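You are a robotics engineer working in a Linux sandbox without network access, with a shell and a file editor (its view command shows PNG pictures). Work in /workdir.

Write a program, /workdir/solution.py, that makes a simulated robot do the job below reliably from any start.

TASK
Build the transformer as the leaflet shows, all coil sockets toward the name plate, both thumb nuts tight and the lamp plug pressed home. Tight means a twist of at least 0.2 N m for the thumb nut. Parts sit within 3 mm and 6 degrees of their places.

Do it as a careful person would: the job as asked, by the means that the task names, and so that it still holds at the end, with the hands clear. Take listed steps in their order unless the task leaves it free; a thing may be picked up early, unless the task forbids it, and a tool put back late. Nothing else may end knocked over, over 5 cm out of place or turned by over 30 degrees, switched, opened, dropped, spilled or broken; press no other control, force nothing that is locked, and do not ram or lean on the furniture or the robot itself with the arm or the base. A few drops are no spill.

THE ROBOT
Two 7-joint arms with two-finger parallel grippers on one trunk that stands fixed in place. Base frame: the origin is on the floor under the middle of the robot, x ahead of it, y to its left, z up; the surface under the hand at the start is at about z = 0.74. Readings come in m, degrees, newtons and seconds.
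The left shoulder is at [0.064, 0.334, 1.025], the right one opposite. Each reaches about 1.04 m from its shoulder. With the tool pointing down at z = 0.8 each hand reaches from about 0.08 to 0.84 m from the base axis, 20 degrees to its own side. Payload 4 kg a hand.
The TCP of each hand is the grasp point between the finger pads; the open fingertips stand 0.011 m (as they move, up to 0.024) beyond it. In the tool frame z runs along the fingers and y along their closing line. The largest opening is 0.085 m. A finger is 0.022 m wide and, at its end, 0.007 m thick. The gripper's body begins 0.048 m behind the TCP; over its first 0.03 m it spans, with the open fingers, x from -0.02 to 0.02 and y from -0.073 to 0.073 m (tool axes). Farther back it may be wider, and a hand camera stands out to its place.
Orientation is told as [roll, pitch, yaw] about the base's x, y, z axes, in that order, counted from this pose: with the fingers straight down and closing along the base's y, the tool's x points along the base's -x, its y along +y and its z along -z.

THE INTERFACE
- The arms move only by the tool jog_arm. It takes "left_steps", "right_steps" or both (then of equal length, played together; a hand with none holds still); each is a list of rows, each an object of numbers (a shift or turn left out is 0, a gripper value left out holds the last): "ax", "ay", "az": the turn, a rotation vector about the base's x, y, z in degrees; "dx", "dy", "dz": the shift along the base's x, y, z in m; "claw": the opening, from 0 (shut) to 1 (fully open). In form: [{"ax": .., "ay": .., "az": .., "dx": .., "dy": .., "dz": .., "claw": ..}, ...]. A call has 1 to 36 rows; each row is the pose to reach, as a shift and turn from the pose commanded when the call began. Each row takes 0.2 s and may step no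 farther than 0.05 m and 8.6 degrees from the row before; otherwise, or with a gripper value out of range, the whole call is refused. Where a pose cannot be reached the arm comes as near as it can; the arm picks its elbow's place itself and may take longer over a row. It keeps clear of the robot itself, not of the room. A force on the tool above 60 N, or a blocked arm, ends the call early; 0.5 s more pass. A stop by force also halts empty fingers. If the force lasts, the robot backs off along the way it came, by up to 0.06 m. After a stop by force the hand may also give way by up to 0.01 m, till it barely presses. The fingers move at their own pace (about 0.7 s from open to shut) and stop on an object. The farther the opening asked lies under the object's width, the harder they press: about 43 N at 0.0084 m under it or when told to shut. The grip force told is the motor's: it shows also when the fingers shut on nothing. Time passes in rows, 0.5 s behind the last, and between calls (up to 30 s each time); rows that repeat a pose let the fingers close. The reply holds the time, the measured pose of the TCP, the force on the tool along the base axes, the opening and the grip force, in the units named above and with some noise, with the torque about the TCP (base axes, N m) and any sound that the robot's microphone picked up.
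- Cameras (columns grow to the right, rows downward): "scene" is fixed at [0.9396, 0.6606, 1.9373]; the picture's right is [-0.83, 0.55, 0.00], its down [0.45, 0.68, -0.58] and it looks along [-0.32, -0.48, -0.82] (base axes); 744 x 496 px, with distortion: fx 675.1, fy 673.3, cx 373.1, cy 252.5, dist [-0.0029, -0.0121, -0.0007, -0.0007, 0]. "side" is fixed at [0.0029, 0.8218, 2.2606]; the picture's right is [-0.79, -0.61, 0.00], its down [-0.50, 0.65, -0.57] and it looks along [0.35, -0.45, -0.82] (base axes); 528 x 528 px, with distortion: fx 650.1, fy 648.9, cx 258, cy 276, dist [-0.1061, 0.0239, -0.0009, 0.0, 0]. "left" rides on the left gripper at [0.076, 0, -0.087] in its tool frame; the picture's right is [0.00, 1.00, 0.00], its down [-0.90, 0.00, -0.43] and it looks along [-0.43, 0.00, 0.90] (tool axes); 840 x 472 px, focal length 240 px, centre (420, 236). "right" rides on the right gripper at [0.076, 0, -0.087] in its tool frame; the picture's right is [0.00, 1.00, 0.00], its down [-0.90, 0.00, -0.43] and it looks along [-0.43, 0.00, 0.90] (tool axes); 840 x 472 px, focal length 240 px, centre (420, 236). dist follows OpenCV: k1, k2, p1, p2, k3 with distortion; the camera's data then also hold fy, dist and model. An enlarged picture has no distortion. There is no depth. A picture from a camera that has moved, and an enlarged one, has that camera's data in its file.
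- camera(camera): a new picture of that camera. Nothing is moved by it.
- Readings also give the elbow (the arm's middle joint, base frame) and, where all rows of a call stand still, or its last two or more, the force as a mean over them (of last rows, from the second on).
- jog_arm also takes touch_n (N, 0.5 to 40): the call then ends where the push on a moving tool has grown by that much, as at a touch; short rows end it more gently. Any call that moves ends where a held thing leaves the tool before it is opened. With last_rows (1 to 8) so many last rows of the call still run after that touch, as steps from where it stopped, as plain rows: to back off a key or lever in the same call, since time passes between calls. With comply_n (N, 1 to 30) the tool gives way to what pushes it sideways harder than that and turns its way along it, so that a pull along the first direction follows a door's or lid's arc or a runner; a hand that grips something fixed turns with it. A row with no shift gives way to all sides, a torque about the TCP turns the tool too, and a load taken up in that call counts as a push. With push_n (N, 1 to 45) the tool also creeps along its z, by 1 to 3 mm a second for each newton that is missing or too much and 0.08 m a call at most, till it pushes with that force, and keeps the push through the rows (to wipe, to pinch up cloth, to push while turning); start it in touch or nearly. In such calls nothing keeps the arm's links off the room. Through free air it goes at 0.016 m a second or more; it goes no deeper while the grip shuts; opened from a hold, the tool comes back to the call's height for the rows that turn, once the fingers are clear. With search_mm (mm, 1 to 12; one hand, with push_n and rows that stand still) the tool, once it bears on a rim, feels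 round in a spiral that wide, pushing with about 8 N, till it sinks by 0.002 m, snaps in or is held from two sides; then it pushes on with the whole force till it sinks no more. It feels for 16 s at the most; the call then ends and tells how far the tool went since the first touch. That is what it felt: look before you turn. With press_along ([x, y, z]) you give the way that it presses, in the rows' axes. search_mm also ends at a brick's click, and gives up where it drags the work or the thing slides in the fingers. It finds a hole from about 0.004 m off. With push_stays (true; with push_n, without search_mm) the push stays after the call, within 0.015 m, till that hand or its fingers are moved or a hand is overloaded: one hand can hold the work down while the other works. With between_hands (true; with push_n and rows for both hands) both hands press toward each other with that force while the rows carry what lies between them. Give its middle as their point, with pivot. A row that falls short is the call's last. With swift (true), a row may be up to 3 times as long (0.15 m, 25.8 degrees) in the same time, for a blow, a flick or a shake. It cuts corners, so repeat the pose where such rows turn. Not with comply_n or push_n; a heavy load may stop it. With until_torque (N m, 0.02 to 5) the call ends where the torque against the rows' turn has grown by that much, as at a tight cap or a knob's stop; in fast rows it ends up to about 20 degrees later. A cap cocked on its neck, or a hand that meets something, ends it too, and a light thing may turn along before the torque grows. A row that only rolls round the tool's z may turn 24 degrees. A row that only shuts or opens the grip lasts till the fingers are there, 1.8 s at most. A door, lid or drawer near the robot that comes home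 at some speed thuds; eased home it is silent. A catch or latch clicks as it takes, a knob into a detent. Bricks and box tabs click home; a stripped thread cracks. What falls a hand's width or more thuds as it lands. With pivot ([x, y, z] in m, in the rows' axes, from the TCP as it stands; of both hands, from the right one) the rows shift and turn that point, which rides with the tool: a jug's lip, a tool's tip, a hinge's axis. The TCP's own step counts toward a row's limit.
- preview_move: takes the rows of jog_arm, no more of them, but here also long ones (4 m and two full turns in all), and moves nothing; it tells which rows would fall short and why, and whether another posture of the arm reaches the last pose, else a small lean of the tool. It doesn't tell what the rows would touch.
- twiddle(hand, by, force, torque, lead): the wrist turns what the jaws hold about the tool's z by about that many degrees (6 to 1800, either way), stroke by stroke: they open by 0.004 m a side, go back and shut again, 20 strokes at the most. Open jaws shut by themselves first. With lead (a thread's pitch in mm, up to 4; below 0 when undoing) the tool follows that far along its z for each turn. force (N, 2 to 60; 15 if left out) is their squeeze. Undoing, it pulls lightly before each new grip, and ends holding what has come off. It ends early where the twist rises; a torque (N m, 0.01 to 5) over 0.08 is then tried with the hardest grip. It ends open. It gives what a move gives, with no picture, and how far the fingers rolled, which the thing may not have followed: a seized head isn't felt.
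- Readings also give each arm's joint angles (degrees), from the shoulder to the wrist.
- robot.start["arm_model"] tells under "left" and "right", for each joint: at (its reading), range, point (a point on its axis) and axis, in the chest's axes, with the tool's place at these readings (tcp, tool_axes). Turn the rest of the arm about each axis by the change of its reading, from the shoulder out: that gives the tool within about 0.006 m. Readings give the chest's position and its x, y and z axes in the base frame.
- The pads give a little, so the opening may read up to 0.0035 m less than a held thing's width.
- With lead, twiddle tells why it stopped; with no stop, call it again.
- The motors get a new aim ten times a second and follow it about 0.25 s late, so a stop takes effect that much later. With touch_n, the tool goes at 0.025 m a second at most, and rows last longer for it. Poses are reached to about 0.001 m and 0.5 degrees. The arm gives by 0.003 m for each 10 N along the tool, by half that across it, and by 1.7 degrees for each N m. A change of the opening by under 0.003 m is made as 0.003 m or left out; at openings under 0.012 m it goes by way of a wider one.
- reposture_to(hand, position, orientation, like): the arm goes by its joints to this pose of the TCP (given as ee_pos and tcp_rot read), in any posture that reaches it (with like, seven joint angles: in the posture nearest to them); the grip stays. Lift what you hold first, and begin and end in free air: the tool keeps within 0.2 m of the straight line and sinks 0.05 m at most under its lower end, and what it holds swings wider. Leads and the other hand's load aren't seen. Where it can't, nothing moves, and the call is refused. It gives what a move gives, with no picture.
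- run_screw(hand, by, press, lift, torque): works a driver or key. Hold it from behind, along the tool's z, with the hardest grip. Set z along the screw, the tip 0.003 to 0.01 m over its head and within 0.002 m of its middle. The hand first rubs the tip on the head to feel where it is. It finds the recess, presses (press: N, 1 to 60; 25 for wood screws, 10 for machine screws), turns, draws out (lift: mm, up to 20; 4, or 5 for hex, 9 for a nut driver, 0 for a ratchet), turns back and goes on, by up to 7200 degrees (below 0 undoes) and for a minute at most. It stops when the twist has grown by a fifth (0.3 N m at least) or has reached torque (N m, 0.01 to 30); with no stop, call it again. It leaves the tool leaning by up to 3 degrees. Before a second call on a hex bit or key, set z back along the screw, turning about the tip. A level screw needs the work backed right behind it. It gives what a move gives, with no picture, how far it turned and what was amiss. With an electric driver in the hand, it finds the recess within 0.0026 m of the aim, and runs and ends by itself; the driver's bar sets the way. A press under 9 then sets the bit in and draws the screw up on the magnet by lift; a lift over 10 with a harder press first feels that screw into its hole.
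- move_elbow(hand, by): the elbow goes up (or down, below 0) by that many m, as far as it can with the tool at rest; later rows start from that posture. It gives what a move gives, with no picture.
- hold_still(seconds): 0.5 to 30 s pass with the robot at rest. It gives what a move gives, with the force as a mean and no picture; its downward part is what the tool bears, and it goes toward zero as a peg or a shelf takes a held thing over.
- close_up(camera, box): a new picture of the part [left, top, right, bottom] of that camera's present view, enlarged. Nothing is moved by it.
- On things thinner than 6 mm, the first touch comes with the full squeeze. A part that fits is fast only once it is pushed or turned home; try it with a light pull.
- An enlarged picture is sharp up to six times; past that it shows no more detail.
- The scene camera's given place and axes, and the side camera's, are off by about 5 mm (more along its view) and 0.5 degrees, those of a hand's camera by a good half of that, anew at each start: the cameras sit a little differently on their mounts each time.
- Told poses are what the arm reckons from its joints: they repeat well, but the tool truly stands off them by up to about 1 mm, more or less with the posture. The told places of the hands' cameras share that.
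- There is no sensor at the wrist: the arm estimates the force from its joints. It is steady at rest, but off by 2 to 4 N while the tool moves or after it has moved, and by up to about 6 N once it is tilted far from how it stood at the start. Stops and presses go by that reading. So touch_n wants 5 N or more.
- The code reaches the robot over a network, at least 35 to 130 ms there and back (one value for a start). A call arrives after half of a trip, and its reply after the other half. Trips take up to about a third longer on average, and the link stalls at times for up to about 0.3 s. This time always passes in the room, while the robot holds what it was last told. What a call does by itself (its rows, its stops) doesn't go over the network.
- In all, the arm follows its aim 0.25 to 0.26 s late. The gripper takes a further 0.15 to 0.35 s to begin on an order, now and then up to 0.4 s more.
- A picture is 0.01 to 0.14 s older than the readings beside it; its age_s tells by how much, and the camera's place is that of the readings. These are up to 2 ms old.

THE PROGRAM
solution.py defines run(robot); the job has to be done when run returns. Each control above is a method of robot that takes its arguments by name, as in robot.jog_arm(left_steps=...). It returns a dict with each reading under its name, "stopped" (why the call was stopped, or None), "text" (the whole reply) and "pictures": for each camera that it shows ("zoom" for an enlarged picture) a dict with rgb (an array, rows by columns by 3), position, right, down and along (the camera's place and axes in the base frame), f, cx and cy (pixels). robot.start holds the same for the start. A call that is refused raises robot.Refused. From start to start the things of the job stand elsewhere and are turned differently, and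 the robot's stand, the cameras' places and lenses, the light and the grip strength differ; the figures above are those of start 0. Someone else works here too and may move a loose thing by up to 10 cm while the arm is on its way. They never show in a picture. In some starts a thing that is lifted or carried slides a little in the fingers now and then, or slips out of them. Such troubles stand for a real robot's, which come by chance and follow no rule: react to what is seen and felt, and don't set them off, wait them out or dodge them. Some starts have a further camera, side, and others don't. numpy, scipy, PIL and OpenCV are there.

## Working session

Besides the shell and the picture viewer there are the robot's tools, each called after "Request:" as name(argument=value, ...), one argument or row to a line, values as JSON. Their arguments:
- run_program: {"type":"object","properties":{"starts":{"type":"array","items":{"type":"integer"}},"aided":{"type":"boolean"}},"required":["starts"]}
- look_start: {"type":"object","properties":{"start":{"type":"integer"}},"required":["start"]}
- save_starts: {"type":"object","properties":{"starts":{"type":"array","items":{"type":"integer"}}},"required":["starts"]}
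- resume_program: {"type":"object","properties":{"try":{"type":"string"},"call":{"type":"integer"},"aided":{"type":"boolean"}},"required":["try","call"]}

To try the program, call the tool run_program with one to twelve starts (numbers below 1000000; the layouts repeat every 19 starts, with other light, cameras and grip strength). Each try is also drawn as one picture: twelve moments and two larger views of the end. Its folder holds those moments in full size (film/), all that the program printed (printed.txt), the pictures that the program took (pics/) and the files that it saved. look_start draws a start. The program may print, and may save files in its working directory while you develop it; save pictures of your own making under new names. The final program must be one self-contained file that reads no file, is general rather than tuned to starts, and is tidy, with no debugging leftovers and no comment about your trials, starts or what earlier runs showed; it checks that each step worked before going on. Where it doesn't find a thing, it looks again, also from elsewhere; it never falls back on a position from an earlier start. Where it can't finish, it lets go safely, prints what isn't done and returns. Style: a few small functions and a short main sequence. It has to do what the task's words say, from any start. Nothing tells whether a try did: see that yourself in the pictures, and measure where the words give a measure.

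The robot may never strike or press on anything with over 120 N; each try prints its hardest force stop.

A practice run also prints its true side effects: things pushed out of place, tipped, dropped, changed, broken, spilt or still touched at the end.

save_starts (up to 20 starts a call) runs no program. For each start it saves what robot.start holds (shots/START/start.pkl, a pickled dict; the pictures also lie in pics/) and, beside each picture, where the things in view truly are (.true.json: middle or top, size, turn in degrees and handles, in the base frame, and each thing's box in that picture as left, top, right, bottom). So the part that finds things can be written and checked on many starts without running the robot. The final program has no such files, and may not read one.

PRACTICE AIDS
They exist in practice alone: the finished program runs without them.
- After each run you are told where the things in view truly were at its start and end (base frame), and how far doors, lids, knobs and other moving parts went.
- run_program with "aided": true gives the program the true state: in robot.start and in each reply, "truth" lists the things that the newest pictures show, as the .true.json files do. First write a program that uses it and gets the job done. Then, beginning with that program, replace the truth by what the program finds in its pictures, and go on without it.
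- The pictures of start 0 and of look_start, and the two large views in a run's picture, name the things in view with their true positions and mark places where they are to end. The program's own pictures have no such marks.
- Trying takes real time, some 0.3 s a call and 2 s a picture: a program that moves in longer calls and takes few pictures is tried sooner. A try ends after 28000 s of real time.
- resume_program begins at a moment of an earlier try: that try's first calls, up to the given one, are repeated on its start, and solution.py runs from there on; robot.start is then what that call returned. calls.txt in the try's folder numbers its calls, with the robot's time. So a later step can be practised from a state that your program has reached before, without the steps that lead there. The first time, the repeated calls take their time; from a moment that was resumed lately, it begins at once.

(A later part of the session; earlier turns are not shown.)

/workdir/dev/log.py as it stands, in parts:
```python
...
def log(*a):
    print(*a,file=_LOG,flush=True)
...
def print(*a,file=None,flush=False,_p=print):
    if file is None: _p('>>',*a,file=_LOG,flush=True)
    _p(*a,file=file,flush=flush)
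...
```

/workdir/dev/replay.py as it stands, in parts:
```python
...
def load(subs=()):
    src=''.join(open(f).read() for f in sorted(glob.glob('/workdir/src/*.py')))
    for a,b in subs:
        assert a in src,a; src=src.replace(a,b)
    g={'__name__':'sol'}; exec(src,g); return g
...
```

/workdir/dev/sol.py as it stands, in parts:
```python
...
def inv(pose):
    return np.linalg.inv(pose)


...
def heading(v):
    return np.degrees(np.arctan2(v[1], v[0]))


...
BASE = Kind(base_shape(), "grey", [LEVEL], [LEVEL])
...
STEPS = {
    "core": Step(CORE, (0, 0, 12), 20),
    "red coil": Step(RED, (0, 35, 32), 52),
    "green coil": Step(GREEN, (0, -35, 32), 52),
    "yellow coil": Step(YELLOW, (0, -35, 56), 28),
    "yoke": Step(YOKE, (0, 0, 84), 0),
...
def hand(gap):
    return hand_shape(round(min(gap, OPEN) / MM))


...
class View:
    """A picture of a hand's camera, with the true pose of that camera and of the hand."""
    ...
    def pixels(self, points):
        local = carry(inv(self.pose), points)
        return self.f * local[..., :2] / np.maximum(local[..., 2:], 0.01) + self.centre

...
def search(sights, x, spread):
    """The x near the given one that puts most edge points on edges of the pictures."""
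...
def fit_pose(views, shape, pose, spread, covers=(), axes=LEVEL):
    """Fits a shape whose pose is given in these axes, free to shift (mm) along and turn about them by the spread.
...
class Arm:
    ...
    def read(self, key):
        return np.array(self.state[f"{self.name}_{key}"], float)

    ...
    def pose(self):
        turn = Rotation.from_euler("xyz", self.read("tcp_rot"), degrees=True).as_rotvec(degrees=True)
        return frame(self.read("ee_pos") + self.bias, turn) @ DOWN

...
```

```bash
cd /workdir && grep -E "fit (PADS|BASE)|truth tf base|truth .*base" runs/027_start58/log.txt | cut -c1-200 | head -40; echo; for d in runs/027_*; do echo $d; grep -E "fit PADS" $d/log.txt | cut -c1-170; done
```

```text
     fit PADS+PADS q=0.68 x=[-0.19 -1.09 -6.87 -0.1   0.18 -0.07  0.    0.    0.    0.    0.    0.  ] n=508 0.7s
     fit BASE q=0.47 x=[-5.51 -8.03 -1.72  0.    0.03 -0.15] n=1371 1.3s
     fit PADS+BASE+PADS+BASE q=0.40 x=[-0.04 -0.01 -0.01 -0.11 -0.14 -0.04 -0.37  0.53 -0.14  0.06  0.11  0.07] n=3314 2.7s
     fit PADS+PADS q=0.71 x=[ 0.55 -0.17  0.19 -0.13  0.07  0.08  0.    0.    0.    0.    0.    0.  ] n=508 0.3s
     fit BASE q=0.49 x=[ 0.39  3.15  0.04  0.02  0.02 -0.12] n=1430 0.7s
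     fit PADS+BASE+PADS+BASE q=0.52 x=[-0.03  0.    0.   -0.04 -0.06  0.   -0.15  0.26 -0.03  0.05  0.06  0.03] n=3367 2.1s
     fit BASE q=0.61 x=[ 0.02 -0.03  0.19 -0.    0.02 -0.01] n=772 0.4s
     fit BASE q=0.57 x=[ 0.11 -0.25  0.34 -0.02  0.02  0.01] n=777 0.7s
     fit BASE q=0.53 x=[ 2.53  0.22  0.31  0.   -0.01  0.15] n=294 0.3s
     fit BASE q=0.56 x=[ 0.78  0.08  0.26 -0.01  0.03 -0.04] n=816 0.2s
     fit BASE q=0.30 x=[ 0.88  0.19  0.01 -0.    0.01 -0.05] n=829 0.4s
     fit BASE+CORE q=0.34 x=[-0.07  0.86  0.06 -0.02  0.03 -0.06] n=574 0.2s
     fit BASE+CORE q=0.30 x=[ 0.79  0.29 -0.05 -0.03 -0.02  0.11] n=770 0.7s
     fit BASE+CORE q=0.60 x=[ 0.77  0.51  0.19 -0.03  0.02  0.03] n=415 0.5s
     fit BASE+CORE+RED q=0.48 x=[ 0.17 -0.08  0.59  0.01  0.01  0.01] n=641 0.2s
     fit BASE+CORE+RED q=0.55 x=[-0.1   0.13  0.22  0.02 -0.06  0.2 ] n=650 0.2s
     fit BASE+CORE+RED q=0.56 x=[ 0.07  0.49  0.51 -0.15 -0.08  0.14] n=443 0.6s
     fit BASE+CORE+RED+GREEN q=0.56 x=[-0.16 -0.17 -0.24 -0.12  0.02  0.09] n=383 0.3s
     fit BASE+CORE+RED+GREEN q=0.49 x=[-0.2   0.02  0.24 -0.12  0.01  0.19] n=434 0.3s
     fit BASE+CORE+RED+GREEN q=0.56 x=[ 0.23  0.11  0.78 -0.03 -0.04  0.12] n=791 0.7s
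     fit BASE+CORE+RED+GREEN+YELLOW q=0.65 x=[-0.04 -0.3  -0.26 -0.09  0.05  0.13] n=416 0.5s
     fit BASE+CORE+RED+GREEN+YELLOW q=0.67 x=[-0.18 -0.18 -0.11 -0.07  0.09  0.09] n=751 0.3s
     fit BASE+CORE+RED+GREEN+YELLOW q=0.67 x=[-0.15  0.1  -0.08  0.01  0.11  0.12] n=741 0.3s
     fit BASE+CORE+RED+GREEN+YELLOW q=0.41 x=[ 0.85  1.3  -0.33 -0.02  0.09  0.02] n=838 1.0s
     fit BASE+CORE+RED+GREEN+YELLOW q=0.64 x=[ 0.49 -0.24  0.29 -0.02  0.14  0.12] n=810 0.3s
     fit BASE+CORE+RED+GREEN+YELLOW q=0.44 x=[ 0.64  0.72 -0.11  0.01  0.1   0.  ] n=833 0.7s
     fit BASE+CORE+RED+GREEN+YELLOW q=0.66 x=[ 0.79  0.17  0.4  -0.03  0.11  0.16] n=809 0.4s
     fit BASE+CORE+RED+GREEN+YELLOW+YOKE q=0.56 x=[-0.27  0.25  0.05  0.07  0.12  0.1 ] n=444 0.2s
     fit BASE+CORE+RED+GREEN+YELLOW+YOKE q=0.48 x=[0.91 0.18 0.19 0.03 0.12 0.07] n=1006 0.3s
     fit BASE+CORE+RED+GREEN+YELLOW+YOKE q=0.34 x=[ 0.66  0.87 -0.32 -0.01  0.1   0.03] n=974 0.3s
     fit BASE+CORE+RED+GREEN+YELLOW+YOKE+BAR q=0.56 x=[ 1.81  0.68  0.29 -0.1  -0.    0.12] n=564 0.3s
     fit BASE+CORE+RED+GREEN+YELLOW+YOKE+BAR q=0.57 x=[ 1.81  0.67  0.36 -0.1  -0.01  0.11] n=558 0.7s
     fit BASE+CORE+RED+GREEN+YELLOW+YOKE+BAR q=0.58 x=[ 1.49  0.84  0.43 -0.1  -0.02  0.13] n=535 0.3s

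runs/027_start49
     fit PADS+PADS q=0.69 x=[ 1.85 -1.22  0.02  0.09  0.11 -0.02  0.    0.    0.    0.    0.    0.  ] n=508 0.5s
     fit PADS+BASE+PADS+BASE q=0.47 x=[-0.02  0.01  0.    0.15 -0.02  0.05  0.4   0.    0.43 -0.04  0.03 -0.  ] n=3363 2.7s
     fit PADS+PADS q=0.73 x=[-1.9  -1.23  1.   -0.18  0.09  0.13  0.    0.    0.    0.    0.    0.  ] n=508 0.2s
     fit PADS+BASE+PADS+BASE q=0.54 x=[-0.01  0.    0.   -0.05 -0.06 -0.01 -0.19  0.04  0.44 -0.05  0.   -0.02] n=3370 1.1s
runs/027_start50
     fit PADS+PADS q=0.71 x=[-0.94  1.25  0.78  0.11  0.22 -0.02  0.    0.    0.    0.    0.    0.  ] n=508 0.5s
     fit PADS+BASE+PADS+BASE q=0.52 x=[-0.01  0.01  0.    0.03  0.03  0.03  0.08 -0.09 -0.11 -0.01  0.04  0.02] n=3368 3.2s
     fit PADS+PADS q=0.76 x=[-1.35 -2.06  2.1   0.02  0.08  0.07  0.    0.    0.    0.    0.    0.  ] n=508 0.7s
     fit PADS+BASE+PADS+BASE q=0.55 x=[-0.02  0.    0.    0.09 -0.04  0.05  0.24  0.11 -0.06 -0.01  0.07  0.  ] n=3369 1.9s
runs/027_start51
     fit PADS+PADS q=0.75 x=[-0.59  1.34  1.77  0.04 -0.02  0.09  0.    0.    0.    0.    0.    0.  ] n=508 0.3s
     fit PADS+BASE+PADS+BASE q=0.52 x=[-0.01  0.02  0.01  0.05 -0.13  0.03  0.07  0.34  0.21  0.04  0.07  0.  ] n=3371 1.5s
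     fit PADS+PADS q=0.67 x=[ 0.5  -2.37 -6.81  0.03  0.11  0.06  0.    0.    0.    0.    0.    0.  ] n=508 0.3s
     fit PADS+BASE+PADS+BASE q=0.45 x=[-0.04  0.02  0.    0.05 -0.08  0.04  0.11  0.2   0.35 -0.01 -0.   -0.03] n=3371 1.5s
runs/027_start52
     fit PADS+PADS q=0.70 x=[ 1.42  0.58  0.63  0.04  0.1  -0.02  0.    0.    0.    0.    0.    0.  ] n=508 0.1s
     fit PADS+BASE+PADS+BASE q=0.48 x=[ 0.01  0.   -0.   -0.04 -0.03 -0.01 -0.14  0.12  0.05  0.06  0.06  0.04] n=3364 0.6s
     fit PADS+PADS q=0.69 x=[ 0.44  0.31 -1.32  0.14  0.13 -0.02  0.    0.    0.    0.    0.    0.  ] n=508 0.6s
     fit PADS+BASE+PADS+BASE q=0.43 x=[-0.01  0.   -0.   -0.05 -0.04 -0.02 -0.17  0.16 -0.03  0.06  0.03  0.02] n=3374 2.2s
runs/027_start53
     fit PADS+PADS q=0.66 x=[-0.56  0.39 -5.2  -0.08  0.14  0.11  0.    0.    0.    0.    0.    0.  ] n=508 1.1s
     fit PADS+BASE+PADS+BASE q=0.40 x=[ 0.04  0.01 -0.   -0.04  0.09  0.   -0.18 -0.26 -0.07  0.02  0.08 -0.03] n=3366 2.5s
     fit PADS+PADS q=0.66 x=[ 3.93 -0.48 -5.64  0.23  0.19 -0.16  0.    0.    0.    0.    0.    0.  ] n=508 0.7s
     fit PADS+BASE+PADS+BASE q=0.48 x=[ 0.02 -0.01 -0.01 -0.07  0.11 -0.03 -0.2  -0.08 -0.6   0.12  0.1   0.1 ] n=3353 2.7s
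runs/027_start54
     fit PADS+PADS q=0.68 x=[ 0.06  0.17 -1.97  0.14  0.08 -0.15  0.    0.    0.    0.    0.    0.  ] n=508 0.1s
     fit PADS+BASE+PADS+BASE q=0.43 x=[-0.02  0.    0.   -0.02 -0.13 -0.02 -0.15  0.36  0.4  -0.01  0.05  0.02] n=3364 0.7s
     fit PADS+PADS q=0.69 x=[-0.33 -3.37 -0.53 -0.07  0.02  0.16  0.    0.    0.    0.    0.    0.  ] n=508 0.6s
     fit PADS+BASE+PADS+BASE q=0.47 x=[-0.03  0.01  0.    0.03 -0.17  0.03  0.04  0.48  0.32 -0.    0.07 -0.02] n=3371 1.6s
runs/027_start55
     fit PADS+PADS q=0.69 x=[ 0.01  2.37 -0.89 -0.16  0.12 -0.22  0.    0.    0.    0.    0.    0.  ] n=508 0.4s
     fit PADS+BASE+PADS+BASE q=0.52 x=[-0.02 -0.01 -0.   -0.08 -0.1  -0.05 -0.25  0.32  0.24  0.02  0.06  0.05] n=3371 3.7s
     fit PADS+PADS q=0.73 x=[-4.32  1.71  3.1  -0.08  0.11  0.15  0.    0.    0.    0.    0.    0.  ] n=508 0.2s
     fit PADS+BASE+PADS+BASE q=0.53 x=[-0.02  0.01 -0.    0.02 -0.04  0.02  0.05  0.17 -0.03  0.05  0.02 -0.01] n=3372 1.4s
runs/027_start56
     fit PADS+PADS q=0.71 x=[ 0.43 -1.39  5.04  0.02  0.26  0.16  0.    0.    0.    0.    0.    0.  ] n=508 0.4s
     fit PADS+BASE+PADS+BASE q=0.41 x=[ 0.03  0.01  0.01  0.04  0.21  0.03  0.09 -0.63  0.37 -0.04  0.01  0.  ] n=3365 3.2s
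     fit PADS+PADS q=0.68 x=[ 2.54 -0.14 -2.3  -0.2   0.08  0.16  0.    0.    0.    0.    0.    0.  ] n=508 0.7s
     fit PADS+BASE+PADS+BASE q=0.46 x=[-0.03  0.01 -0.   -0.07 -0.09 -0.   -0.28  0.26  0.29 -0.01  0.06  0.01] n=3371 1.9s
runs/027_start58
     fit PADS+PADS q=0.68 x=[-0.19 -1.09 -6.87 -0.1   0.18 -0.07  0.    0.    0.    0.    0.    0.  ] n=508 0.7s
     fit PADS+BASE+PADS+BASE q=0.40 x=[-0.04 -0.01 -0.01 -0.11 -0.14 -0.04 -0.37  0.53 -0.14  0.06  0.11  0.07] n=3314 2.7s
     fit PADS+PADS q=0.71 x=[ 0.55 -0.17  0.19 -0.13  0.07  0.08  0.    0.    0.    0.    0.    0.  ] n=508 0.3s
     fit PADS+BASE+PADS+BASE q=0.52 x=[-0.03  0.    0.   -0.04 -0.06  0.   -0.15  0.26 -0.03  0.05  0.06  0.03] n=3367 2.1s
runs/027_start61
     fit PADS+PADS q=0.70 x=[ 0.03 -1.23 -1.53 -0.03  0.1  -0.    0.    0.    0.    0.    0.    0.  ] n=508 0.3s
     fit PADS+BASE+PADS+BASE q=0.53 x=[-0.04  0.    0.   -0.01 -0.08  0.   -0.07  0.34 -0.17  0.09  0.12  0.07] n=3371 3.2s
     fit PADS+PADS q=0.68 x=[ 0.6  -0.8  -5.43  0.17  0.05 -0.    0.    0.    0.    0.    0.    0.  ] n=508 0.1s
     fit PADS+BASE+PADS+BASE q=0.51 x=[-0.06  0.02 -0.   -0.   -0.19  0.01 -0.08  0.62  0.06  0.06  0.11  0.03] n=3373 1.2s
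runs/027_start64
     fit PADS+PADS q=0.73 x=[-4.58  0.45  1.99 -0.3   0.    0.11  0.    0.    0.    0.    0.    0.  ] n=508 0.1s
     fit PADS+BASE+PADS+BASE q=0.54 x=[-0.04 -0.01  0.01  0.05 -0.15  0.01  0.14  0.39  0.51 -0.03  0.02 -0.01] n=3374 0.6s
     fit PADS+PADS q=0.72 x=[ 3.38 -0.62 -2.13 -0.01 -0.05  0.3   0.    0.    0.    0.    0.    0.  ] n=508 0.1s
     fit PADS+BASE+PADS+BASE q=0.52 x=[-0.03  0.02 -0.02 -0.03 -0.2   0.03 -0.15  0.57  0.19  0.03  0.05 -0.02] n=3366 0.5s
runs/027_start66
     fit PADS+PADS q=0.70 x=[ 0.77  0.61 -2.22 -0.02  0.07  0.    0.    0.    0.    0.    0.    0.  ] n=508 0.3s
     fit PADS+BASE+PADS+BASE q=0.51 x=[-0.01  0.01  0.   -0.01 -0.06  0.01 -0.09  0.2   0.02  0.07  0.06  0.02] n=3373 1.2s
     fit PADS+PADS q=0.71 x=[-0.53  1.12  0.44 -0.07  0.12 -0.02  0.    0.    0.    0.    0.    0.  ] n=508 0.1s
     fit PADS+BASE+PADS+BASE q=0.52 x=[-0.    0.02  0.04  0.    0.06  0.03 -0.02 -0.19 -0.25  0.06  0.07  0.03] n=3367 0.6s
```

```bash
cd /workdir && cat dev/replay.py; cat > dev/cal.py <<'E'
from replay import *
import re
np.set_printoptions(precision=2,suppress=True,linewidth=200)
g=load(); inv=np.linalg.inv
for d in sorted(glob.glob('/workdir/runs/02[1-7]_*')):
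    cks=sorted(glob.glob(d+'/ck*.pkl'),key=lambda f:int(re.findall(r'ck(\d+)',f)[0]))
    if not cks: continue
    try: D=pickle.load(open(cks[0],'rb'))
    except Exception as e: continue
    L=open(d+'/log.txt').read()
    q=re.findall(r'PADS\+BASE q=([\d.]+)',L)
    a,b=D['arms']
    f=lambda a:np.r_[(a['mount']@inv(g['CAMERA']))[:3,3]*1000]
    print(d[-11:],q,(a['base'][:3,3]*1000).round(1),(b['base'][:3,3]*1000).round(1),f(a).round(1),f(b).round(1),(a['bias']*1000).round(1),(b['bias']*1000).round(1))
E
cd dev && python3 cal.py | cut -c1-200 | head -80
```

```text
import pickle,sys,glob,time,collections,numpy as np,cv2
def load(subs=()):
    src=''.join(open(f).read() for f in sorted(glob.glob('/workdir/src/*.py')))
    for a,b in subs:
        assert a in src,a; src=src.replace(a,b)
    g={'__name__':'sol'}; exec(src,g); return g
def records(pat):
    for d in sorted(glob.glob('/workdir/runs/'+pat)):
        try: R=pickle.load(open(d+'/fits.pkl','rb'))
        except FileNotFoundError: continue
        for r in R: r['dir']=d; yield r
_V={}
def view(g,r):
    key=(r['dir'],r['n'])
    if _V.get('k')!=key:
        T=r['hand']@g['CAMERA']; pic=dict(rgb=cv2.imread(f"{r['dir']}/v{r['n']:03d}.png")[:,:,::-1],f=r['f'],cx=r['centre'][0]+.5,cy=r['centre'][1]+.5,position=T[:3,3],right=T[:3,0],down=T[:3,1],along=T[:3,2])
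        _V['k']=key; _V['pic']=pic
    return g['View'](_V['pic'],np.linalg.inv(r['hand'])@r['pose'],r['gap'])
def shape(g,n): s=g[n]; return s.shape if hasattr(s,'colour') else s
def refit(g,r,guess=None,spread=None):
    return g['fit_pose']([view(g,r)],shape(g,r['shape']),r['guess'] if guess is None else guess,r['spread'] if spread is None else spread,[(shape(g,n),p) for n,p in r['covers']],r['axes'])
def delta(g,r,pose,guess=None):
    guess=r['guess'] if guess is None else guess
    m=np.r_[shape(g,r['shape']).middle,1]; return np.r_[(pose@m-guess@m)[:3]*1000,g['turn_of'](pose@np.linalg.inv(guess))]
021_start19 ['0.43', '0.50'] [634.4  -8.7 740.1] [633.9  -9.4 739.4] [1.1 1.3 1.2] [ 0.3 -0.4 -2.8] [-0.5  1.1 -0.1] [-0.5  0.1  0.2]
021_start26 ['0.39', '0.49'] [585.6  40.9 739.6] [584.6  40.5 740. ] [ 1.  -2.7 -0.4] [ 0.3 -0.5 -0.4] [ 0.7  0.6 -0.1] [-0.   0.3 -0.2]
021_start34 ['0.43', '0.54'] [583.9  -8.1 740.3] [583.8  -8.5 740.7] [ 2.  -0.9 -7.6] [-1.4  1.5  2.9] [-0.8  0.9 -0.5] [-0.8 -0.2 -0.3]
021_start38 ['0.40', '0.42'] [635.9 -10.3 738.8] [634.7  -9.8 739.7] [-2.4  0.2 -4.4] [ 1.4 -1.2 -0.4] [ 0.7 -0.2 -0.1] [ 0.4  0.3 -0.5]
021_start39 ['0.43', '0.51'] [634.   40.1 739.5] [634.9  40.  740.6] [ 1.5 -2.1 -1.8] [-0.4 -2.3  2.9] [-1.2  0.2  0.1] [-0.  -0.3  0.2]
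021_start40 ['0.50', '0.48'] [ 586.5 -110.8  739.7] [ 584.2 -110.7  740. ] [ 0.3  2.1 -3.5] [ 0.7  1.3 -0.3] [0.9 0.3 0. ] [ 0.1  0.4 -0. ]
021_start41 ['0.49', '0.51'] [584.3 -58.7 739.6] [584.6 -59.5 739.9] [-1. -0.  7.] [-0.7  3.2  0.7] [-0.4  0.7 -0.3] [-0.3  0.3  0. ]
021_start42 ['0.49', '0.53'] [636.3  40.1 740.7] [635.2  41.4 740.1] [ 0.7 -1.4 -3.2] [0.9 0.6 0.9] [1.  0.4 0.2] [ 0.1  0.5 -0.1]
021_start43 ['0.50', '0.54'] [586.   -9.5 739.7] [585.1  -9.3 739. ] [0.3 1.4 3. ] [-1.5  1.3  0.1] [ 0.9 -0.5  0. ] [0.3 0.4 0.2]
021_start44 ['0.49', '0.53'] [635.5 -60.2 738.8] [635.1 -59.5 740. ] [ 1.7  0.9 -2.9] [-0.1  2.3 -2.8] [ 0.6 -0.  -0.3] [-0.   0.4 -0.1]
021_start45 ['0.46', '0.43'] [585.5  39.6 739.7] [585.5  39.3 739.6] [-0.7 -1.  -2. ] [ 3.2 -0.7 -0.3] [ 0.7 -0.4 -0. ] [ 0.3  0.4 -0.1]
021_start46 ['0.52', '0.47'] [634.2  41.1 739.7] [633.4  41.  736.4] [ 2.4 -1.3  3.4] [-5.  -1.9  3. ] [-0.9  0.2  0. ] [-1.4 -0.  -0.6]
022_start34 ['0.43', '0.54'] [583.9  -7.9 740.2] [583.9  -8.6 740.8] [ 2.  -0.9 -7.6] [-1.4  1.5  3. ] [-0.8  0.9 -0.5] [-0.8 -0.2 -0.3]
022_start40 ['0.50', '0.48'] [ 586.4 -110.7  739.7] [ 584.4 -110.7  739.9] [ 0.3  2.1 -3.5] [ 0.7  1.3 -0.3] [0.9 0.3 0. ] [ 0.1  0.4 -0. ]
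022_start46 ['0.52', '0.51'] [634.1  41.2 739.7] [633.5  40.9 738.3] [ 2.5 -1.4  3.4] [-4.9 -1.9  1.2] [-0.9  0.2  0. ] [-1.4 -0.  -0.6]
022_start47 ['0.52', '0.55'] [635.4  -8.8 739.7] [634.6  -8.6 739.8] [ 0.7 -1.5 -1. ] [-3.9 -0.7  2.2] [ 0.3  0.9 -0.1] [-0.3  0.4 -0.2]
022_start48 ['0.51', '0.50'] [586.1  -8.9 739.8] [585.3  -9.8 739.1] [-3.4 -4.1  0.8] [0.7 2.1 0.9] [0.9 1.  0.2] [0.  0.5 0. ]
022_start49 ['0.47', '0.54'] [584.3  39.7 738.4] [585.6  38.4 740.3] [ 1.8 -1.2  0. ] [-1.9 -1.2  1. ] [-0.7 -0.1 -0.5] [ 0.1 -0.6  0.1]
022_start50 ['0.51', '0.54'] [635.7  39.2 739.7] [635.   39.7 740.1] [-1.   1.3  0.8] [-1.4 -2.1  2.1] [ 1.3 -0.4  0.1] [ 0.6  0.5 -0.1]
022_start51 ['0.53', '0.44'] [584.6  -8.4 740.2] [584.3 -10.  740. ] [-0.6  1.3  1.8] [ 0.5 -2.4 -6.8] [-0.4  0.8  0.2] [-0.3 -0.1 -0.3]
022_start52 ['0.49', '0.44'] [635.3  41.  739.9] [635.1  40.4 739.5] [1.4 0.6 0.6] [ 0.4  0.3 -1.3] [ 0.3  1.1 -0.2] [-0.3  0.5 -0.2]
022_start53 ['0.40', '0.48'] [583.9  -9.7 738.3] [584.6  -8.9 739.8] [-0.5  0.4 -5.2] [ 3.9 -0.5 -5.7] [ 0.1 -0.6  0.2] [ 0.4 -0.4 -0.1]
022_start54 ['0.44', '0.46'] [585.9 -60.8 739.8] [584.8 -60.2 739.3] [ 0.   0.2 -2. ] [-0.4 -3.4 -0.5] [ 1.2 -0.3  0.2] [ 0.   0.1 -0. ]
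022_start55 ['0.52', '0.53'] [583.7  40.  739.4] [584.5  40.5 740. ] [-0.   2.4 -0.9] [-4.3  1.7  3.1] [-0.9  0.5  0.2] [-0.3 -0.5  0.2]
023_start56 ['0.41', '0.46'] [635.6  -9.2 739.4] [634.6  -9.7 739.9] [ 0.5 -1.4  5. ] [ 2.5 -0.1 -2.3] [0.7 0.7 0. ] [-0.4  0.4  0. ]
023_start57 ['0.42', '0.49'] [634.8 -10.1 739.4] [635.8 -10.2 740. ] [ 2.8  4.  -2.8] [ 1.1  1.7 -1. ] [-0.5 -0.5  0.1] [ 0.1 -0.6  0. ]
023_start58 ['0.40', '0.52'] [635.1  38.5 738.3] [634.8  40.6 740. ] [-0.2 -1.1 -6.9] [ 0.5 -0.2  0.2] [-1.7  0.1 -1.3] [-0.1  0.2 -0.3]
023_start59 ['0.52', '0.53'] [ 585.2 -109.   740. ] [ 584.7 -111.2  740. ] [1.5 4.4 0. ] [-4.4 -0.3  5.4] [ 0.6  1.1 -0. ] [-0.6  0.5 -0.1]
023_start60 ['0.46', '0.46'] [586.1 -59.5 740. ] [584.6 -59.3 739.5] [ 2.9 -2.3 -0.2] [ 1.5  0.1 -0.4] [0.4 0.5 0.2] [ 0.1  0.6 -0. ]
023_start61 ['0.54', '0.52'] [634.2  39.6 738.8] [635.   40.5 739.7] [ 0.  -1.2 -1.5] [ 0.6 -0.8 -5.4] [-0.2 -0.7 -0.3] [ 0.4  0.1 -0.2]
023_start62 ['0.43', '0.42'] [586.4  -8.7 739.9] [584.8 -10.6 739.8] [ 4.8  0.2 -2.2] [ 0.5  0.9 -2.9] [0.6 1.  0.2] [-0.5  0.1  0.1]
023_start63 ['0.52', '0.52'] [634.9 -58.6 739.8] [632.9 -59.1 738.6] [ 0.6 -1.2 -0.4] [ 2.  -0.4 -5.4] [-0.1  1.  -0. ] [-0.7  0.3 -0.4]
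023_start64 ['0.55', '0.52'] [586.8  40.8 739.9] [584.8  40.  739.6] [-4.6  0.4  2. ] [ 3.3 -0.6 -2.1] [0.4 0.6 0.3] [-0.3  0.2  0. ]
023_start65 ['0.40', '0.45'] [635.   40.  739.4] [635.   40.5 739.9] [ 2.7 -0.7  0.7] [-0.6  1.1 -0.5] [-0.5 -0.8 -0. ] [ 0.4 -0.  -0.3]
023_start66 ['0.51', '0.52'] [635.8 -10.4 740.1] [635.5  -9.4 740. ] [ 0.8  0.6 -2.2] [-0.5  1.1  0.5] [ 1.  -0.8 -0. ] [0.5 0.4 0.2]
023_start67 ['0.44', '0.52'] [585.   -8.2 739.3] [583.7  -8.6 739.8] [-0.4  0.7 -3. ] [-0.7  1.3  3.9] [-0.1  1.3 -0. ] [-0.5  0.4 -0.2]
025_start56 ['0.40', '0.46'] [635.7  -9.3 739.7] [634.5  -9.6 739.7] [ 0.5 -1.4  5. ] [ 2.5 -0.1 -2.3] [0.7 0.7 0. ] [-0.4  0.4  0. ]
025_start57 ['0.42', '0.47'] [634.5 -10.2 739.4] [635.7 -10.2 739.9] [ 2.8  4.  -2.8] [ 1.1  1.7 -1. ] [-0.5 -0.5  0.1] [ 0.1 -0.6  0. ]
025_start58 ['0.41', '0.52'] [635.1  38.3 737.9] [635.   40.7 740.1] [-0.2 -1.1 -6.9] [ 0.5 -0.2  0.2] [-1.7  0.1 -1.3] [-0.1  0.2 -0.3]
025_start59 ['0.52', '0.54'] [ 585.2 -109.1  740. ] [ 584.7 -111.1  739.9] [1.5 4.4 0. ] [-4.4 -0.3  5.4] [ 0.6  1.1 -0. ] [-0.6  0.5 -0.1]
025_start60 ['0.48', '0.48'] [586.4 -59.6 740. ] [584.5 -59.2 739.7] [ 2.9 -2.4 -0.2] [ 1.5  0.1 -0.4] [0.4 0.5 0.2] [ 0.1  0.6 -0. ]
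025_start61 ['0.52', '0.52'] [634.4  39.5 738.9] [634.8  40.3 739.9] [ 0.  -1.2 -1.5] [ 0.6 -0.8 -5.4] [-0.2 -0.7 -0.3] [ 0.4  0.1 -0.2]
025_start62 ['0.44', '0.42'] [586.3  -8.7 740.2] [584.9 -10.9 739.6] [ 4.9  0.2 -2.2] [ 0.5  0.9 -2.9] [0.6 1.  0.2] [-0.5  0.1  0.1]
025_start63 ['0.51', '0.52'] [634.9 -58.6 739.8] [632.7 -59.1 738.5] [ 0.6 -1.2 -0.4] [ 2.  -0.4 -5.4] [-0.1  1.  -0. ] [-0.7  0.3 -0.4]
025_start64 ['0.55', '0.52'] [586.6  40.7 740. ] [584.8  40.2 739.6] [-4.6  0.5  2. ] [ 3.3 -0.6 -2.1] [0.4 0.6 0.3] [-0.3  0.2  0. ]
025_start65 ['0.39', '0.46'] [635.   39.9 739.3] [635.   40.5 739.8] [ 2.7 -0.7  0.7] [-0.6  1.1 -0.5] [-0.5 -0.8 -0. ] [ 0.4 -0.  -0.3]
025_start66 ['0.51', '0.52'] [635.7 -10.5 740.1] [635.7  -9.4 740.2] [ 0.8  0.6 -2.2] [-0.5  1.1  0.5] [ 1.  -0.8 -0. ] [0.5 0.4 0.2]
025_start67 ['0.43', '0.52'] [584.9  -8.2 739.8] [584.   -8.6 740.1] [-0.3  0.7 -3. ] [-0.8  1.3  3.9] [-0.1  1.3 -0. ] [-0.5  0.4 -0.2]
026_start63 [] [634.9 -58.6 739.8] [632.7 -59.1 738.5] [ 0.6 -1.2 -0.4] [ 2.  -0.4 -5.4] [-0.1  1.  -0. ] [-0.7  0.3 -0.4]
027_start49 ['0.47', '0.54'] [584.2  39.6 738.5] [585.7  38.6 740.3] [ 1.8 -1.2  0. ] [-1.9 -1.2  1. ] [-0.7 -0.1 -0.5] [ 0.1 -0.6  0.1]
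027_start50 ['0.52', '0.55'] [636.   39.2 739.7] [635.1  39.6 740. ] [-1.   1.3  0.8] [-1.4 -2.1  2.1] [ 1.3 -0.4  0.1] [ 0.6  0.5 -0.1]
027_start51 ['0.52', '0.45'] [584.6  -8.5 740.2] [584.3 -10.  739.9] [-0.6  1.4  1.8] [ 0.5 -2.3 -6.8] [-0.4  0.8  0.2] [-0.3 -0.1 -0.3]
027_start52 ['0.48', '0.43'] [635.4  40.9 739.7] [635.1  40.4 739.5] [1.4 0.6 0.6] [ 0.4  0.3 -1.3] [ 0.3  1.1 -0.2] [-0.3  0.5 -0.2]
027_start53 ['0.40', '0.48'] [584.   -9.7 738.1] [584.6  -8.9 739.6] [-0.5  0.4 -5.2] [ 3.9 -0.5 -5.7] [ 0.1 -0.6  0.2] [ 0.4 -0.4 -0.1]
027_start54 ['0.43', '0.47'] [585.9 -60.7 739.9] [584.8 -60.3 739.3] [ 0.1  0.2 -2. ] [-0.4 -3.4 -0.5] [ 1.2 -0.3  0.2] [ 0.   0.1 -0. ]
027_start55 ['0.52', '0.53'] [583.6  40.2 739.4] [584.7  40.7 740. ] [-0.   2.4 -0.9] [-4.3  1.7  3.1] [-0.9  0.5  0.2] [-0.3 -0.5  0.2]
027_start56 ['0.41', '0.46'] [635.7  -9.4 739.7] [634.5  -9.5 739.7] [ 0.5 -1.4  5.1] [ 2.5 -0.1 -2.3] [0.7 0.7 0. ] [-0.4  0.4  0. ]
027_start58 ['0.40', '0.52'] [635.1  38.7 738.1] [634.9  40.7 740. ] [-0.2 -1.1 -6.9] [ 0.5 -0.2  0.2] [-1.7  0.1 -1.3] [-0.1  0.2 -0.3]
027_start61 ['0.53', '0.51'] [634.3  39.5 738.6] [634.7  40.3 740. ] [-0.  -1.2 -1.5] [ 0.6 -0.8 -5.4] [-0.2 -0.7 -0.3] [ 0.4  0.1 -0.2]
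027_start64 ['0.54', '0.52'] [586.8  40.9 739.9] [584.7  40.2 739.5] [-4.6  0.4  2. ] [ 3.4 -0.6 -2.1] [0.4 0.6 0.3] [-0.3  0.2  0. ]
027_start66 ['0.51', '0.52'] [635.7 -10.4 740. ] [635.7  -9.4 740.2] [ 0.8  0.6 -2.2] [-0.5  1.1  0.5] [ 1.  -0.8 -0. ] [0.5 0.4 0.2]
```

```bash
cd /workdir && cat > dev/hq.py <<'E'
import glob,re,numpy as np
pat=re.compile(r'best (\w+) of (\d+) #\d+ q=([\d.]+) e=(-?\d+)/\S+ .* d=\[(.*)\]')
n=0;tot={}
for d in sorted(glob.glob('/workdir/runs/02[2357]_*')):
    try: L=open(d+'/log.txt').read().split('\n')
    except: continue
    for i,l in enumerate(L):
        m=pat.search(l)
        if m and m[2]=='1' and i+2<len(L):
            ms=[pat.search(x) for x in L[i:i+3]]
            if not all(ms) or ms[1][2]!='7': continue
            F=[(float(x[3]),int(x[4]),np.array(x[5].split(),float)) for x in ms]
            f=F[0]
            for o in F[1:]:
                if o[1]>max(f[1],1.2*f[1])+5: f=o
            tot[m[1]]=tot.get(m[1],0)+1
            b=max(F,key=lambda f:f[0])
            if b[0]>f[0]+0.12: print(d[-11:],i,m[1],'chosen',f[0],f[1],f[2].round(1),'bestq',b[0],b[1],b[2].round(1))
print(tot)
E
python3 dev/hq.py | cut -c1-170 | tail -70
```

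```text
022_start34 290 BAR chosen 0.64 50 [ 0.   0.  -0.3] bestq 0.86 53 [ 0.  -0.  -2.6]
022_start40 521 PLUG chosen 0.56 86 [0.1 0.  0.2] bestq 0.74 88 [ 3.   0.  -0.8]
022_start40 534 PLUG chosen 0.53 71 [ 0.3 -0.1 -0.2] bestq 0.67 65 [-1.3  0.1 -3.6]
022_start46 154 GREEN chosen 0.66 90 [ 0.4 -0.2  0.3] bestq 0.85 98 [ 1.6 -0.  -0.7]
022_start46 166 GREEN chosen 0.59 94 [ 0.2 -0.   0. ] bestq 0.74 88 [ 1.1  0.1 -0.9]
022_start46 524 PLUG chosen 0.61 91 [0. 0. 0.] bestq 0.79 90 [ 0.9  0.1 -1.8]
022_start48 494 PLUG chosen 0.53 65 [0.2 0.  0.1] bestq 0.68 82 [ 2.6 -0.2 -2.3]
022_start48 518 PLUG chosen 0.52 76 [ 0.1 -0.   0.2] bestq 0.78 88 [ 1.5  0.  -1.6]
022_start49 556 PLUG chosen 0.59 80 [0. 0. 0.] bestq 0.73 94 [ 2.2 -0.1 -2.5]
022_start49 580 PLUG chosen 0.62 93 [0.1 0.  0.3] bestq 0.81 89 [ 1.5  0.  -1.9]
022_start52 289 BAR chosen 0.74 31 [ 0.2 -0.  -0.1] bestq 0.92 33 [-0.   0.  -2.2]
022_start54 489 PLUG chosen 0.56 86 [ 0.2 -0.   0.3] bestq 0.72 89 [ 2.6  0.  -0.6]
022_start55 511 PLUG chosen 0.63 93 [ 0.1 -0.   0.2] bestq 0.76 90 [ 1.8 -0.  -1.8]
023_start57 71 CORE chosen 0.62 82 [ 0.4 -0.   0.2] bestq 0.76 81 [ 0.5 -0.1  1.3]
023_start58 239 RED chosen 0.7 93 [ 0.5  0.1 -0. ] bestq 0.87 94 [ 1.   0.2 -0.9]
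023_start63 519 NUT chosen 0.77 65 [ 0.  -0.1  0.2] bestq 0.91 64 [-1.9  0.   1.3]
023_start63 814 PLUG chosen 0.61 82 [-0.  -0.  -0.1] bestq 0.74 96 [ 1.8 -0.2 -2.6]
023_start63 847 PLUG chosen 0.63 93 [0.2 0.  0.3] bestq 0.8 92 [ 2.8  0.  -0.5]
023_start64 377 NUT chosen 0.72 59 [-0.  0.  0.] bestq 0.87 60 [-1.2  0.   1.6]
023_start64 641 PLUG chosen 0.65 81 [0.1 0.  0.6] bestq 0.8 91 [ 1.8 -0.   0.9]
023_start67 419 BAR chosen 0.79 31 [ 0.2  0.  -0.1] bestq 0.92 33 [ 0.   0.1 -1.9]
023_start67 573 PLUG chosen 0.52 67 [-0.   0.  -0.1] bestq 0.69 85 [ 2.4 -0.2 -2.6]
023_start67 597 PLUG chosen 0.55 94 [ 0.  0. -0.] bestq 0.75 95 [ 2.1 -0.   0.1]
025_start59 1096 PLUG chosen 0.58 85 [0.1 0.  0.2] bestq 0.76 91 [ 3.1 -0.  -0.7]
025_start59 1201 PLUG chosen 0.56 88 [ 0.2 -0.   0.4] bestq 0.77 91 [ 2.9 -0.1 -0.6]
025_start65 1136 PLUG chosen 0.58 83 [ 0.   0.  -0.1] bestq 0.78 86 [ 2.2  0.  -2.3]
025_start65 1203 PLUG chosen 0.58 92 [0.1 0.  0.3] bestq 0.74 88 [ 1.2 -0.  -1.4]
025_start67 971 PLUG chosen 0.49 89 [-0.   0.  -0.1] bestq 0.77 85 [ 2.4  0.  -2. ]
025_start67 1037 PLUG chosen 0.61 87 [0.1 0.  0.1] bestq 0.75 90 [ 2.7  0.  -0.2]
027_start49 1058 NUT chosen 0.67 60 [-0.  0.  0.] bestq 0.85 64 [-3.2  0.   0.7]
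027_start49 1091 NUT chosen 0.67 52 [-0. -0.  0.] bestq 0.81 53 [-0.8 -0.1  1. ]
027_start49 1172 PLUG chosen 0.67 94 [0.1 0.1 0.2] bestq 0.8 90 [ 1.3  0.1 -1.8]
027_start49 1238 PLUG chosen 0.62 90 [ 0.1 -0.   0.4] bestq 0.8 91 [2.6 0.1 0.1]
027_start50 744 BAR chosen 0.76 32 [ 0.2  0.  -0.1] bestq 0.89 33 [ 0.   0.  -2.7]
027_start50 992 NUT chosen 0.68 53 [0.6 0.  0.5] bestq 0.83 54 [-0.6  0.   2.4]
027_start53 224 GREEN chosen 0.7 99 [0.5 0.1 0.2] bestq 0.83 96 [ 1.4  0.1 -0.6]
027_start53 597 NUT chosen 0.61 46 [-0.5  0.  -0.3] bestq 0.8 54 [-0.2 -0.  -1.8]
027_start54 594 BAR chosen 0.79 30 [ 0.2  0.1 -0.1] bestq 0.93 33 [-0.   0.1 -2.3]
027_start54 1014 PLUG chosen 0.59 88 [0.1 0.  0.3] bestq 0.73 89 [ 3.2  0.  -0.8]
027_start55 779 NUT chosen 0.79 62 [0.  0.  0.3] bestq 0.93 55 [-0.5  0.  -0.1]
027_start55 824 NUT chosen 0.74 57 [-0. -0.  0.] bestq 0.87 57 [-0.9 -0.   1. ]
027_start58 1330 NUT chosen 0.75 63 [0.1 0.  0.7] bestq 0.89 47 [ 2.  -0.  -0.2]
027_start58 1360 NUT chosen 0.54 53 [0.1 0.1 4.5] bestq 0.88 62 [2.6 0.  1.6]
027_start58 1368 NUT chosen 0.49 49 [0.1 0.  0. ] bestq 0.88 59 [ 2.4 -0.1 -2.7]
027_start58 1383 NUT chosen 0.51 56 [ 0.1 -0.  -0. ] bestq 0.86 58 [ 2.2 -0.1 -2.7]
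027_start58 1396 NUT chosen 0.55 57 [ 0.2 -0.1  0.1] bestq 0.86 58 [ 1.9 -0.1 -2.7]
{'CORE': 127, 'RED': 115, 'GREEN': 111, 'YELLOW': 106, 'YOKE': 89, 'BAR': 78, 'NUT': 179, 'PLUG': 69}
```

```bash
cd /workdir && ls runs/027_start58/pics | head -30; cat runs/027_start58/pics/000_left.json; echo; for s in shots/*/pics/000_left.json; do python3 -c "
import json,sys;d=json.load(open('$s'));print('$s',d.get('f'),d.get('cx'),d.get('cy'),d.get('fy'),d.get('dist'))"; done | head -8; head -40 runs/027_start58/calls.txt | cut -c1-150; head -40 runs/027_start58/log.txt | grep -v truth | cut -c1-120
```

```text
000_left.json
000_left.png
000_right.json
000_right.png
000_scene.json
000_scene.png
000_side.json
000_side.png
008_left.json
008_left.png
011_left.json
011_left.png
014_zoom.json
014_zoom.png
015_zoom.json
015_zoom.png
019_zoom.json
019_zoom.png
020_zoom.json
020_zoom.png
027_right.json
027_right.png
031_right.json
031_right.png
035_zoom.json
035_zoom.png
036_zoom.json
036_zoom.png
040_zoom.json
040_zoom.png
{"position": [0.4032, 0.2522, 1.1574], "right": [0.0002, 1.0, 0.0001], "down": [0.903, -0.0002, 0.4296], "along": [0.4296, -0.0, -0.903], "f": 240.4, "cx": 420.0, "cy": 236.0, "age_s": 0.08}
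shots/0/pics/000_left.json 240.4 420.0 236.0 None None
shots/1/pics/000_left.json 240.4 420.0 236.0 None None
shots/10/pics/000_left.json 240.4 420.0 236.0 None None
shots/11/pics/000_left.json 240.4 420.0 236.0 None None
shots/12/pics/000_left.json 240.4 420.0 236.0 None None
shots/13/pics/000_left.json 240.4 420.0 236.0 None None
shots/14/pics/000_left.json 240.4 420.0 236.0 None None
shots/15/pics/000_left.json 240.4 420.0 236.0 None None
1 7.1 s reposture_to
2 13.5 s reposture_to
3 16.7 s jog_arm
4 19.1 s jog_arm
5 19.3 s camera
6 22.5 s jog_arm
7 23.7 s jog_arm
8 23.7 s camera
9 28.7 s jog_arm
10 28.8 s close_up
11 28.9 s close_up
12 33.8 s jog_arm
13 36.0 s jog_arm
14 36.0 s close_up
15 36.1 s close_up
16 42.3 s jog_arm
17 44.9 s jog_arm
18 48.2 s jog_arm
19 50.4 s jog_arm
20 50.5 s camera
21 53.7 s jog_arm
22 54.9 s jog_arm
23 55.0 s camera
24 58.8 s jog_arm
25 60.5 s jog_arm
26 60.6 s close_up
27 60.7 s close_up
28 65.7 s jog_arm
29 67.9 s jog_arm
30 68.0 s close_up
31 68.1 s close_up
32 76.0 s jog_arm
33 78.4 s jog_arm
34 80.2 s jog_arm
35 83.9 s jog_arm
36 87.5 s jog_arm
37 88.5 s jog_arm
38 88.5 s close_up
39 91.7 s jog_arm
40 95.1 s jog_arm
  #1 t7.1 l repo {'hand': 'left'} -> [ 299.6  459.9 1050.5] [  0.   -0.2 179.9] F[ 0.2 -1.8  1. ] M[0.34 0.09 0.08] g85.
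  #2 t13.5 r repo {'hand': 'right'} -> [ 300.1 -460.3 1049.7] [  -0.1   -0.1 -180. ] F[0.3 1.6 0.3] M[-0.32  0.16 -0.14]
  #3 t16.7 l jog_13  -> [ 412.8  254.7 1042.8] [  0.1  -0.  179.8] F[ 0.1 -0.3  1.2] M[ 0.   -0.03  0.05] g85.2/0.2 q[-5
  #4 t19.1 l jog_9  -> [ 460.   170.3 1039.4] [  0.2   0.1 179.9] F[-0.9 -0.1  0.1] M[ 0.05 -0.09  0.02] g85.2/0.0 q[6, 
  #5 look left f=240
  #6 t22.5 l jog_13  -> [ 660.3  169.6 1040.1] [  -0.1   15.2 -179.9] F[-1.6 -0.4  1.1] M[ 0.07 -0.18  0.04] g85.2/0.0 q
  #7 t23.7 l jog_3  -> [ 660.3  169.7 1040.1] [  -0.1   15.2 -179.9] F[-1.6 -0.3  1.1] M[ 0.06 -0.16  0.04] g85.2/0.2 q[
  #8 look left f=240
  #9 t28.7 l jog_18  -> [610.8  46.8 940.1] [-0.2 -0.1 90.2] F[-1.3 -1.5  1. ] M[ 0.31 -0.16  0.1 ] g85.2/0.1 q[14, 52, 
  #10 look left f=637
  #11 look left f=401
  #12 t33.8 l jog_21  -> [611.3  45.4 939.9] [   0.2    0.1 -120. ] F[0.5 0.2 1.3] M[ 0.   -0.01  0.04] g85.2/0.0 q[26, 
  #13 t36.0 l jog_8  -> [611.5  45.5 939.9] [  0.3  -0.  -90.2] F[ 0.3 -1.4  0.4] M[ 0.3  -0.05 -0.01] g85.2/0.1 q[28, 4
  #14 look left f=637
  #15 look left f=402
     fit PADS+PADS q=0.68 x=[-0.19 -1.09 -6.87 -0.1   0.18 -0.07  0.    0.    0.    0.    0.    0.  ] n=508 0.7s
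     fit BASE q=0.47 x=[-5.51 -8.03 -1.72  0.    0.03 -0.15] n=1371 1.3s
     fit PADS+BASE+PADS+BASE q=0.40 x=[-0.04 -0.01 -0.01 -0.11 -0.14 -0.04 -0.37  0.53 -0.14  0.06  0.11  0.07] n=3314 2
  #16 t42.3 l jog_22  -> [ 368.6  368.  1029.1] [   0.1    0.3 -159.7] F[-0.4 -1.  -0.1] M[ 0.3  -0.09 -0.13] g85.2/0.0 
  #17 t44.9 l jog_10  -> [ 299.8  459.9 1050.3] [  -0.3    0.  -179.9] F[-0.1 -0.4  1.7] M[ 0.17 -0.16 -0.02] g85.2/0.2 
  #18 t48.2 r jog_14  -> [ 422.3 -237.3 1043. ] [   0.    -0.2 -179.9] F[-1.3 -0.2 -0.8] M[-0.05 -0.33 -0.31] g85.2/0.0 
  #19 t50.4 r jog_8  -> [ 459.8 -169.9 1040.8] [  -0.1   -0.1 -179.9] F[-0.3 -0.8 -1. ] M[ 0.06  0.01 -0.07] g85.2/0.0 q
  #20 look right f=240
  #21 t53.7 r jog_13  -> [ 660.2 -169.4 1039.3] [   0.1   15.2 -179.9] F[-2.1  0.6 -0.3] M[-0.26 -0.3  -0.25] g85.2/0.0 
  #22 t54.9 r jog_3  -> [ 660.  -169.7 1039.6] [   0.1   15.2 -179.9] F[-2.2  0.7 -0.1] M[-0.24 -0.29 -0.24] g85.2/0.0 q
  #23 look right f=240
  #24 t58.8 r jog_12  -> [613.5   5.6 963.4] [  0.3   2.4 103.5] F[0.2 2.  0.2] M[-0.37  0.06 -0.19] g85.2/0.0 q[32, 54,Exception ignored on flushing sys.stdout:
BrokenPipeError: [Errno 32] Broken pipe
Exception ignored on flushing sys.stdout:
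BrokenPipeError: [Errno 32] Broken pipe
Exception ignored on flushing sys.stdout:
BrokenPipeError: [Errno 32] Broken pipe
Exception ignored on flushing sys.stdout:
BrokenPipeError: [Errno 32] Broken pipe
Exception ignored on flushing sys.stdout:
BrokenPipeError: [Errno 32] Broken pipe
Exception ignored on flushing sys.stdout:
BrokenPipeError: [Errno 32] Broken pipe
Exception ignored on flushing sys.stdout:
BrokenPipeError: [Errno 32] Broken pipe
Exception ignored on flushing sys.stdout:
BrokenPipeError: [Errno 32] Broken pipe
Exception ignored on flushing sys.stdout:
BrokenPipeError: [Errno 32] Broken pipe
Exception ignored on flushing sys.stdout:
BrokenPipeError: [Errno 32] Broken pipe
Exception ignored on flushing sys.stdout:
BrokenPipeError: [Errno 32] Broken pipe
```

```bash
cd /workdir/dev && cat > bund.py <<'E'
from replay import *
import re,json
np.set_printoptions(precision=2,suppress=True,linewidth=200)
g=load(); globals().update({k:v for k,v in g.items() if not k.startswith('__')})
def allviews(d):
    looks=re.findall(r'#(\d+) look (\w+)',open(d+'/log.txt').read())
    pics=[f for f in sorted(glob.glob(d+'/pics/*.json'),key=lambda f:int(f.split('/')[-1].split('_')[0])) if '/000_' not in f]
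    return [(int(n),a,f) for (n,a),f in zip(looks,pics)]
def mk(f,mount,gap=0.085):
    p=json.load(open(f)); p['rgb']=cv2.imread(f[:-4]+'png')[:,:,::-1]; return View(p,mount,gap)
if __name__=='__main__':
  d='/workdir/runs/'+sys.argv[1]; side=sys.argv[2]
  cks=sorted(glob.glob(d+'/ck*.pkl'),key=lambda f:int(re.findall(r'ck(\d+)',f)[0]))
  CK=[pickle.load(open(c,'rb')) for c in cks]; A=[a for a in CK[0]['arms'] if a['name']==side][0]
  V=allviews(d)
  for n,a,f in V[:int(sys.argv[3])]:
    if a!=side: continue
    v=mk(f,A['mount']); built=([c for c in CK if c['n']<=n] or CK[:1])[-1]['bench']['built']
    px=v.pixels(A['base'][:3,3]+[0,0,.012])
    if not (100<px[0]<740 and 50<px[1]<420) or v.f<300: continue
    covers=[(STEPS[k].kind.shape,A['base']@p) for k,p in built.items()]
    r=fit_pose([v],BASE.shape,A['base'],(2,2,2,.1,.1,.3),covers)
    print(n,round(v.f),'cam',(v.pose[:3,3]-A['base'][:3,3])*1000,'yaw',round(heading(v.hand[:,1])-90),'q %.2f'%r.quality,(r.pose[:3,3]-A['base'][:3,3])*1000, 'abs',r.pose[:3,3]*1000)
E
python3 bund.py 027_start58 left 70 | head -40; python3 bund.py 027_start58 right 70 | head -20
```

```text
11 401 cam [-20.12 -70.18 295.69] yaw -270 q 0.46 [-0.02  0.01  0.04] abs [635.06  38.66 738.17]
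15 402 cam [-22.89  85.07 295.48] yaw -90 q 0.47 [-0.07  3.42  0.38] abs [635.01  42.07 738.51]
96 821 cam [113.6  282.61  36.75] yaw -106 q 0.29 [ 0.01  0.55 -0.1 ] abs [635.09  39.2  738.03]
103 705 cam [-22.76 -33.87 238.47] yaw -180 q 0.40 [2.63 1.27 2.5 ] abs [637.71  39.92 740.63]
111 700 cam [ 42.76 -66.94 231.19] yaw -240 q 0.50 [ 0.87 -0.    0.55] abs [635.95  38.65 738.69]
114 700 cam [ 42.04  68.71 231.89] yaw -120 q 0.51 [1.19 3.3  0.75] abs [636.27  41.96 738.88]
241 518 cam [ -2.54 115.09 246.09] yaw -90 q 0.26 [-0.02  3.76  0.21] abs [635.06  42.41 738.35]
248 808 cam [ 41.02 104.02 228.39] yaw -120 q 0.37 [1.14 3.35 0.55] abs [636.22  42.01 738.68]
250 810 cam [ 43.54 -32.03 229.09] yaw -240 q 0.64 [ 0.71  0.23 -0.01] abs [635.79  38.89 738.12]
27 402 cam [-30.19 -80.46 286.91] yaw 90 q 0.50 [-0.01 -0.   -0.04] abs [634.9   40.65 739.96]
31 402 cam [-30.04  73.86 286.51] yaw -90 q 0.50 [-0.01  0.01 -0.02] abs [634.9   40.66 739.99]
62 682 cam [ 39.03 -65.93 224.61] yaw -240 q 0.56 [ 0.09 -0.08  0.32] abs [635.01  40.57 740.33]
64 684 cam [ 38.46  66.35 225.11] yaw -120 q 0.54 [ 0.19 -0.2   0.58] abs [635.1   40.45 740.59]
```

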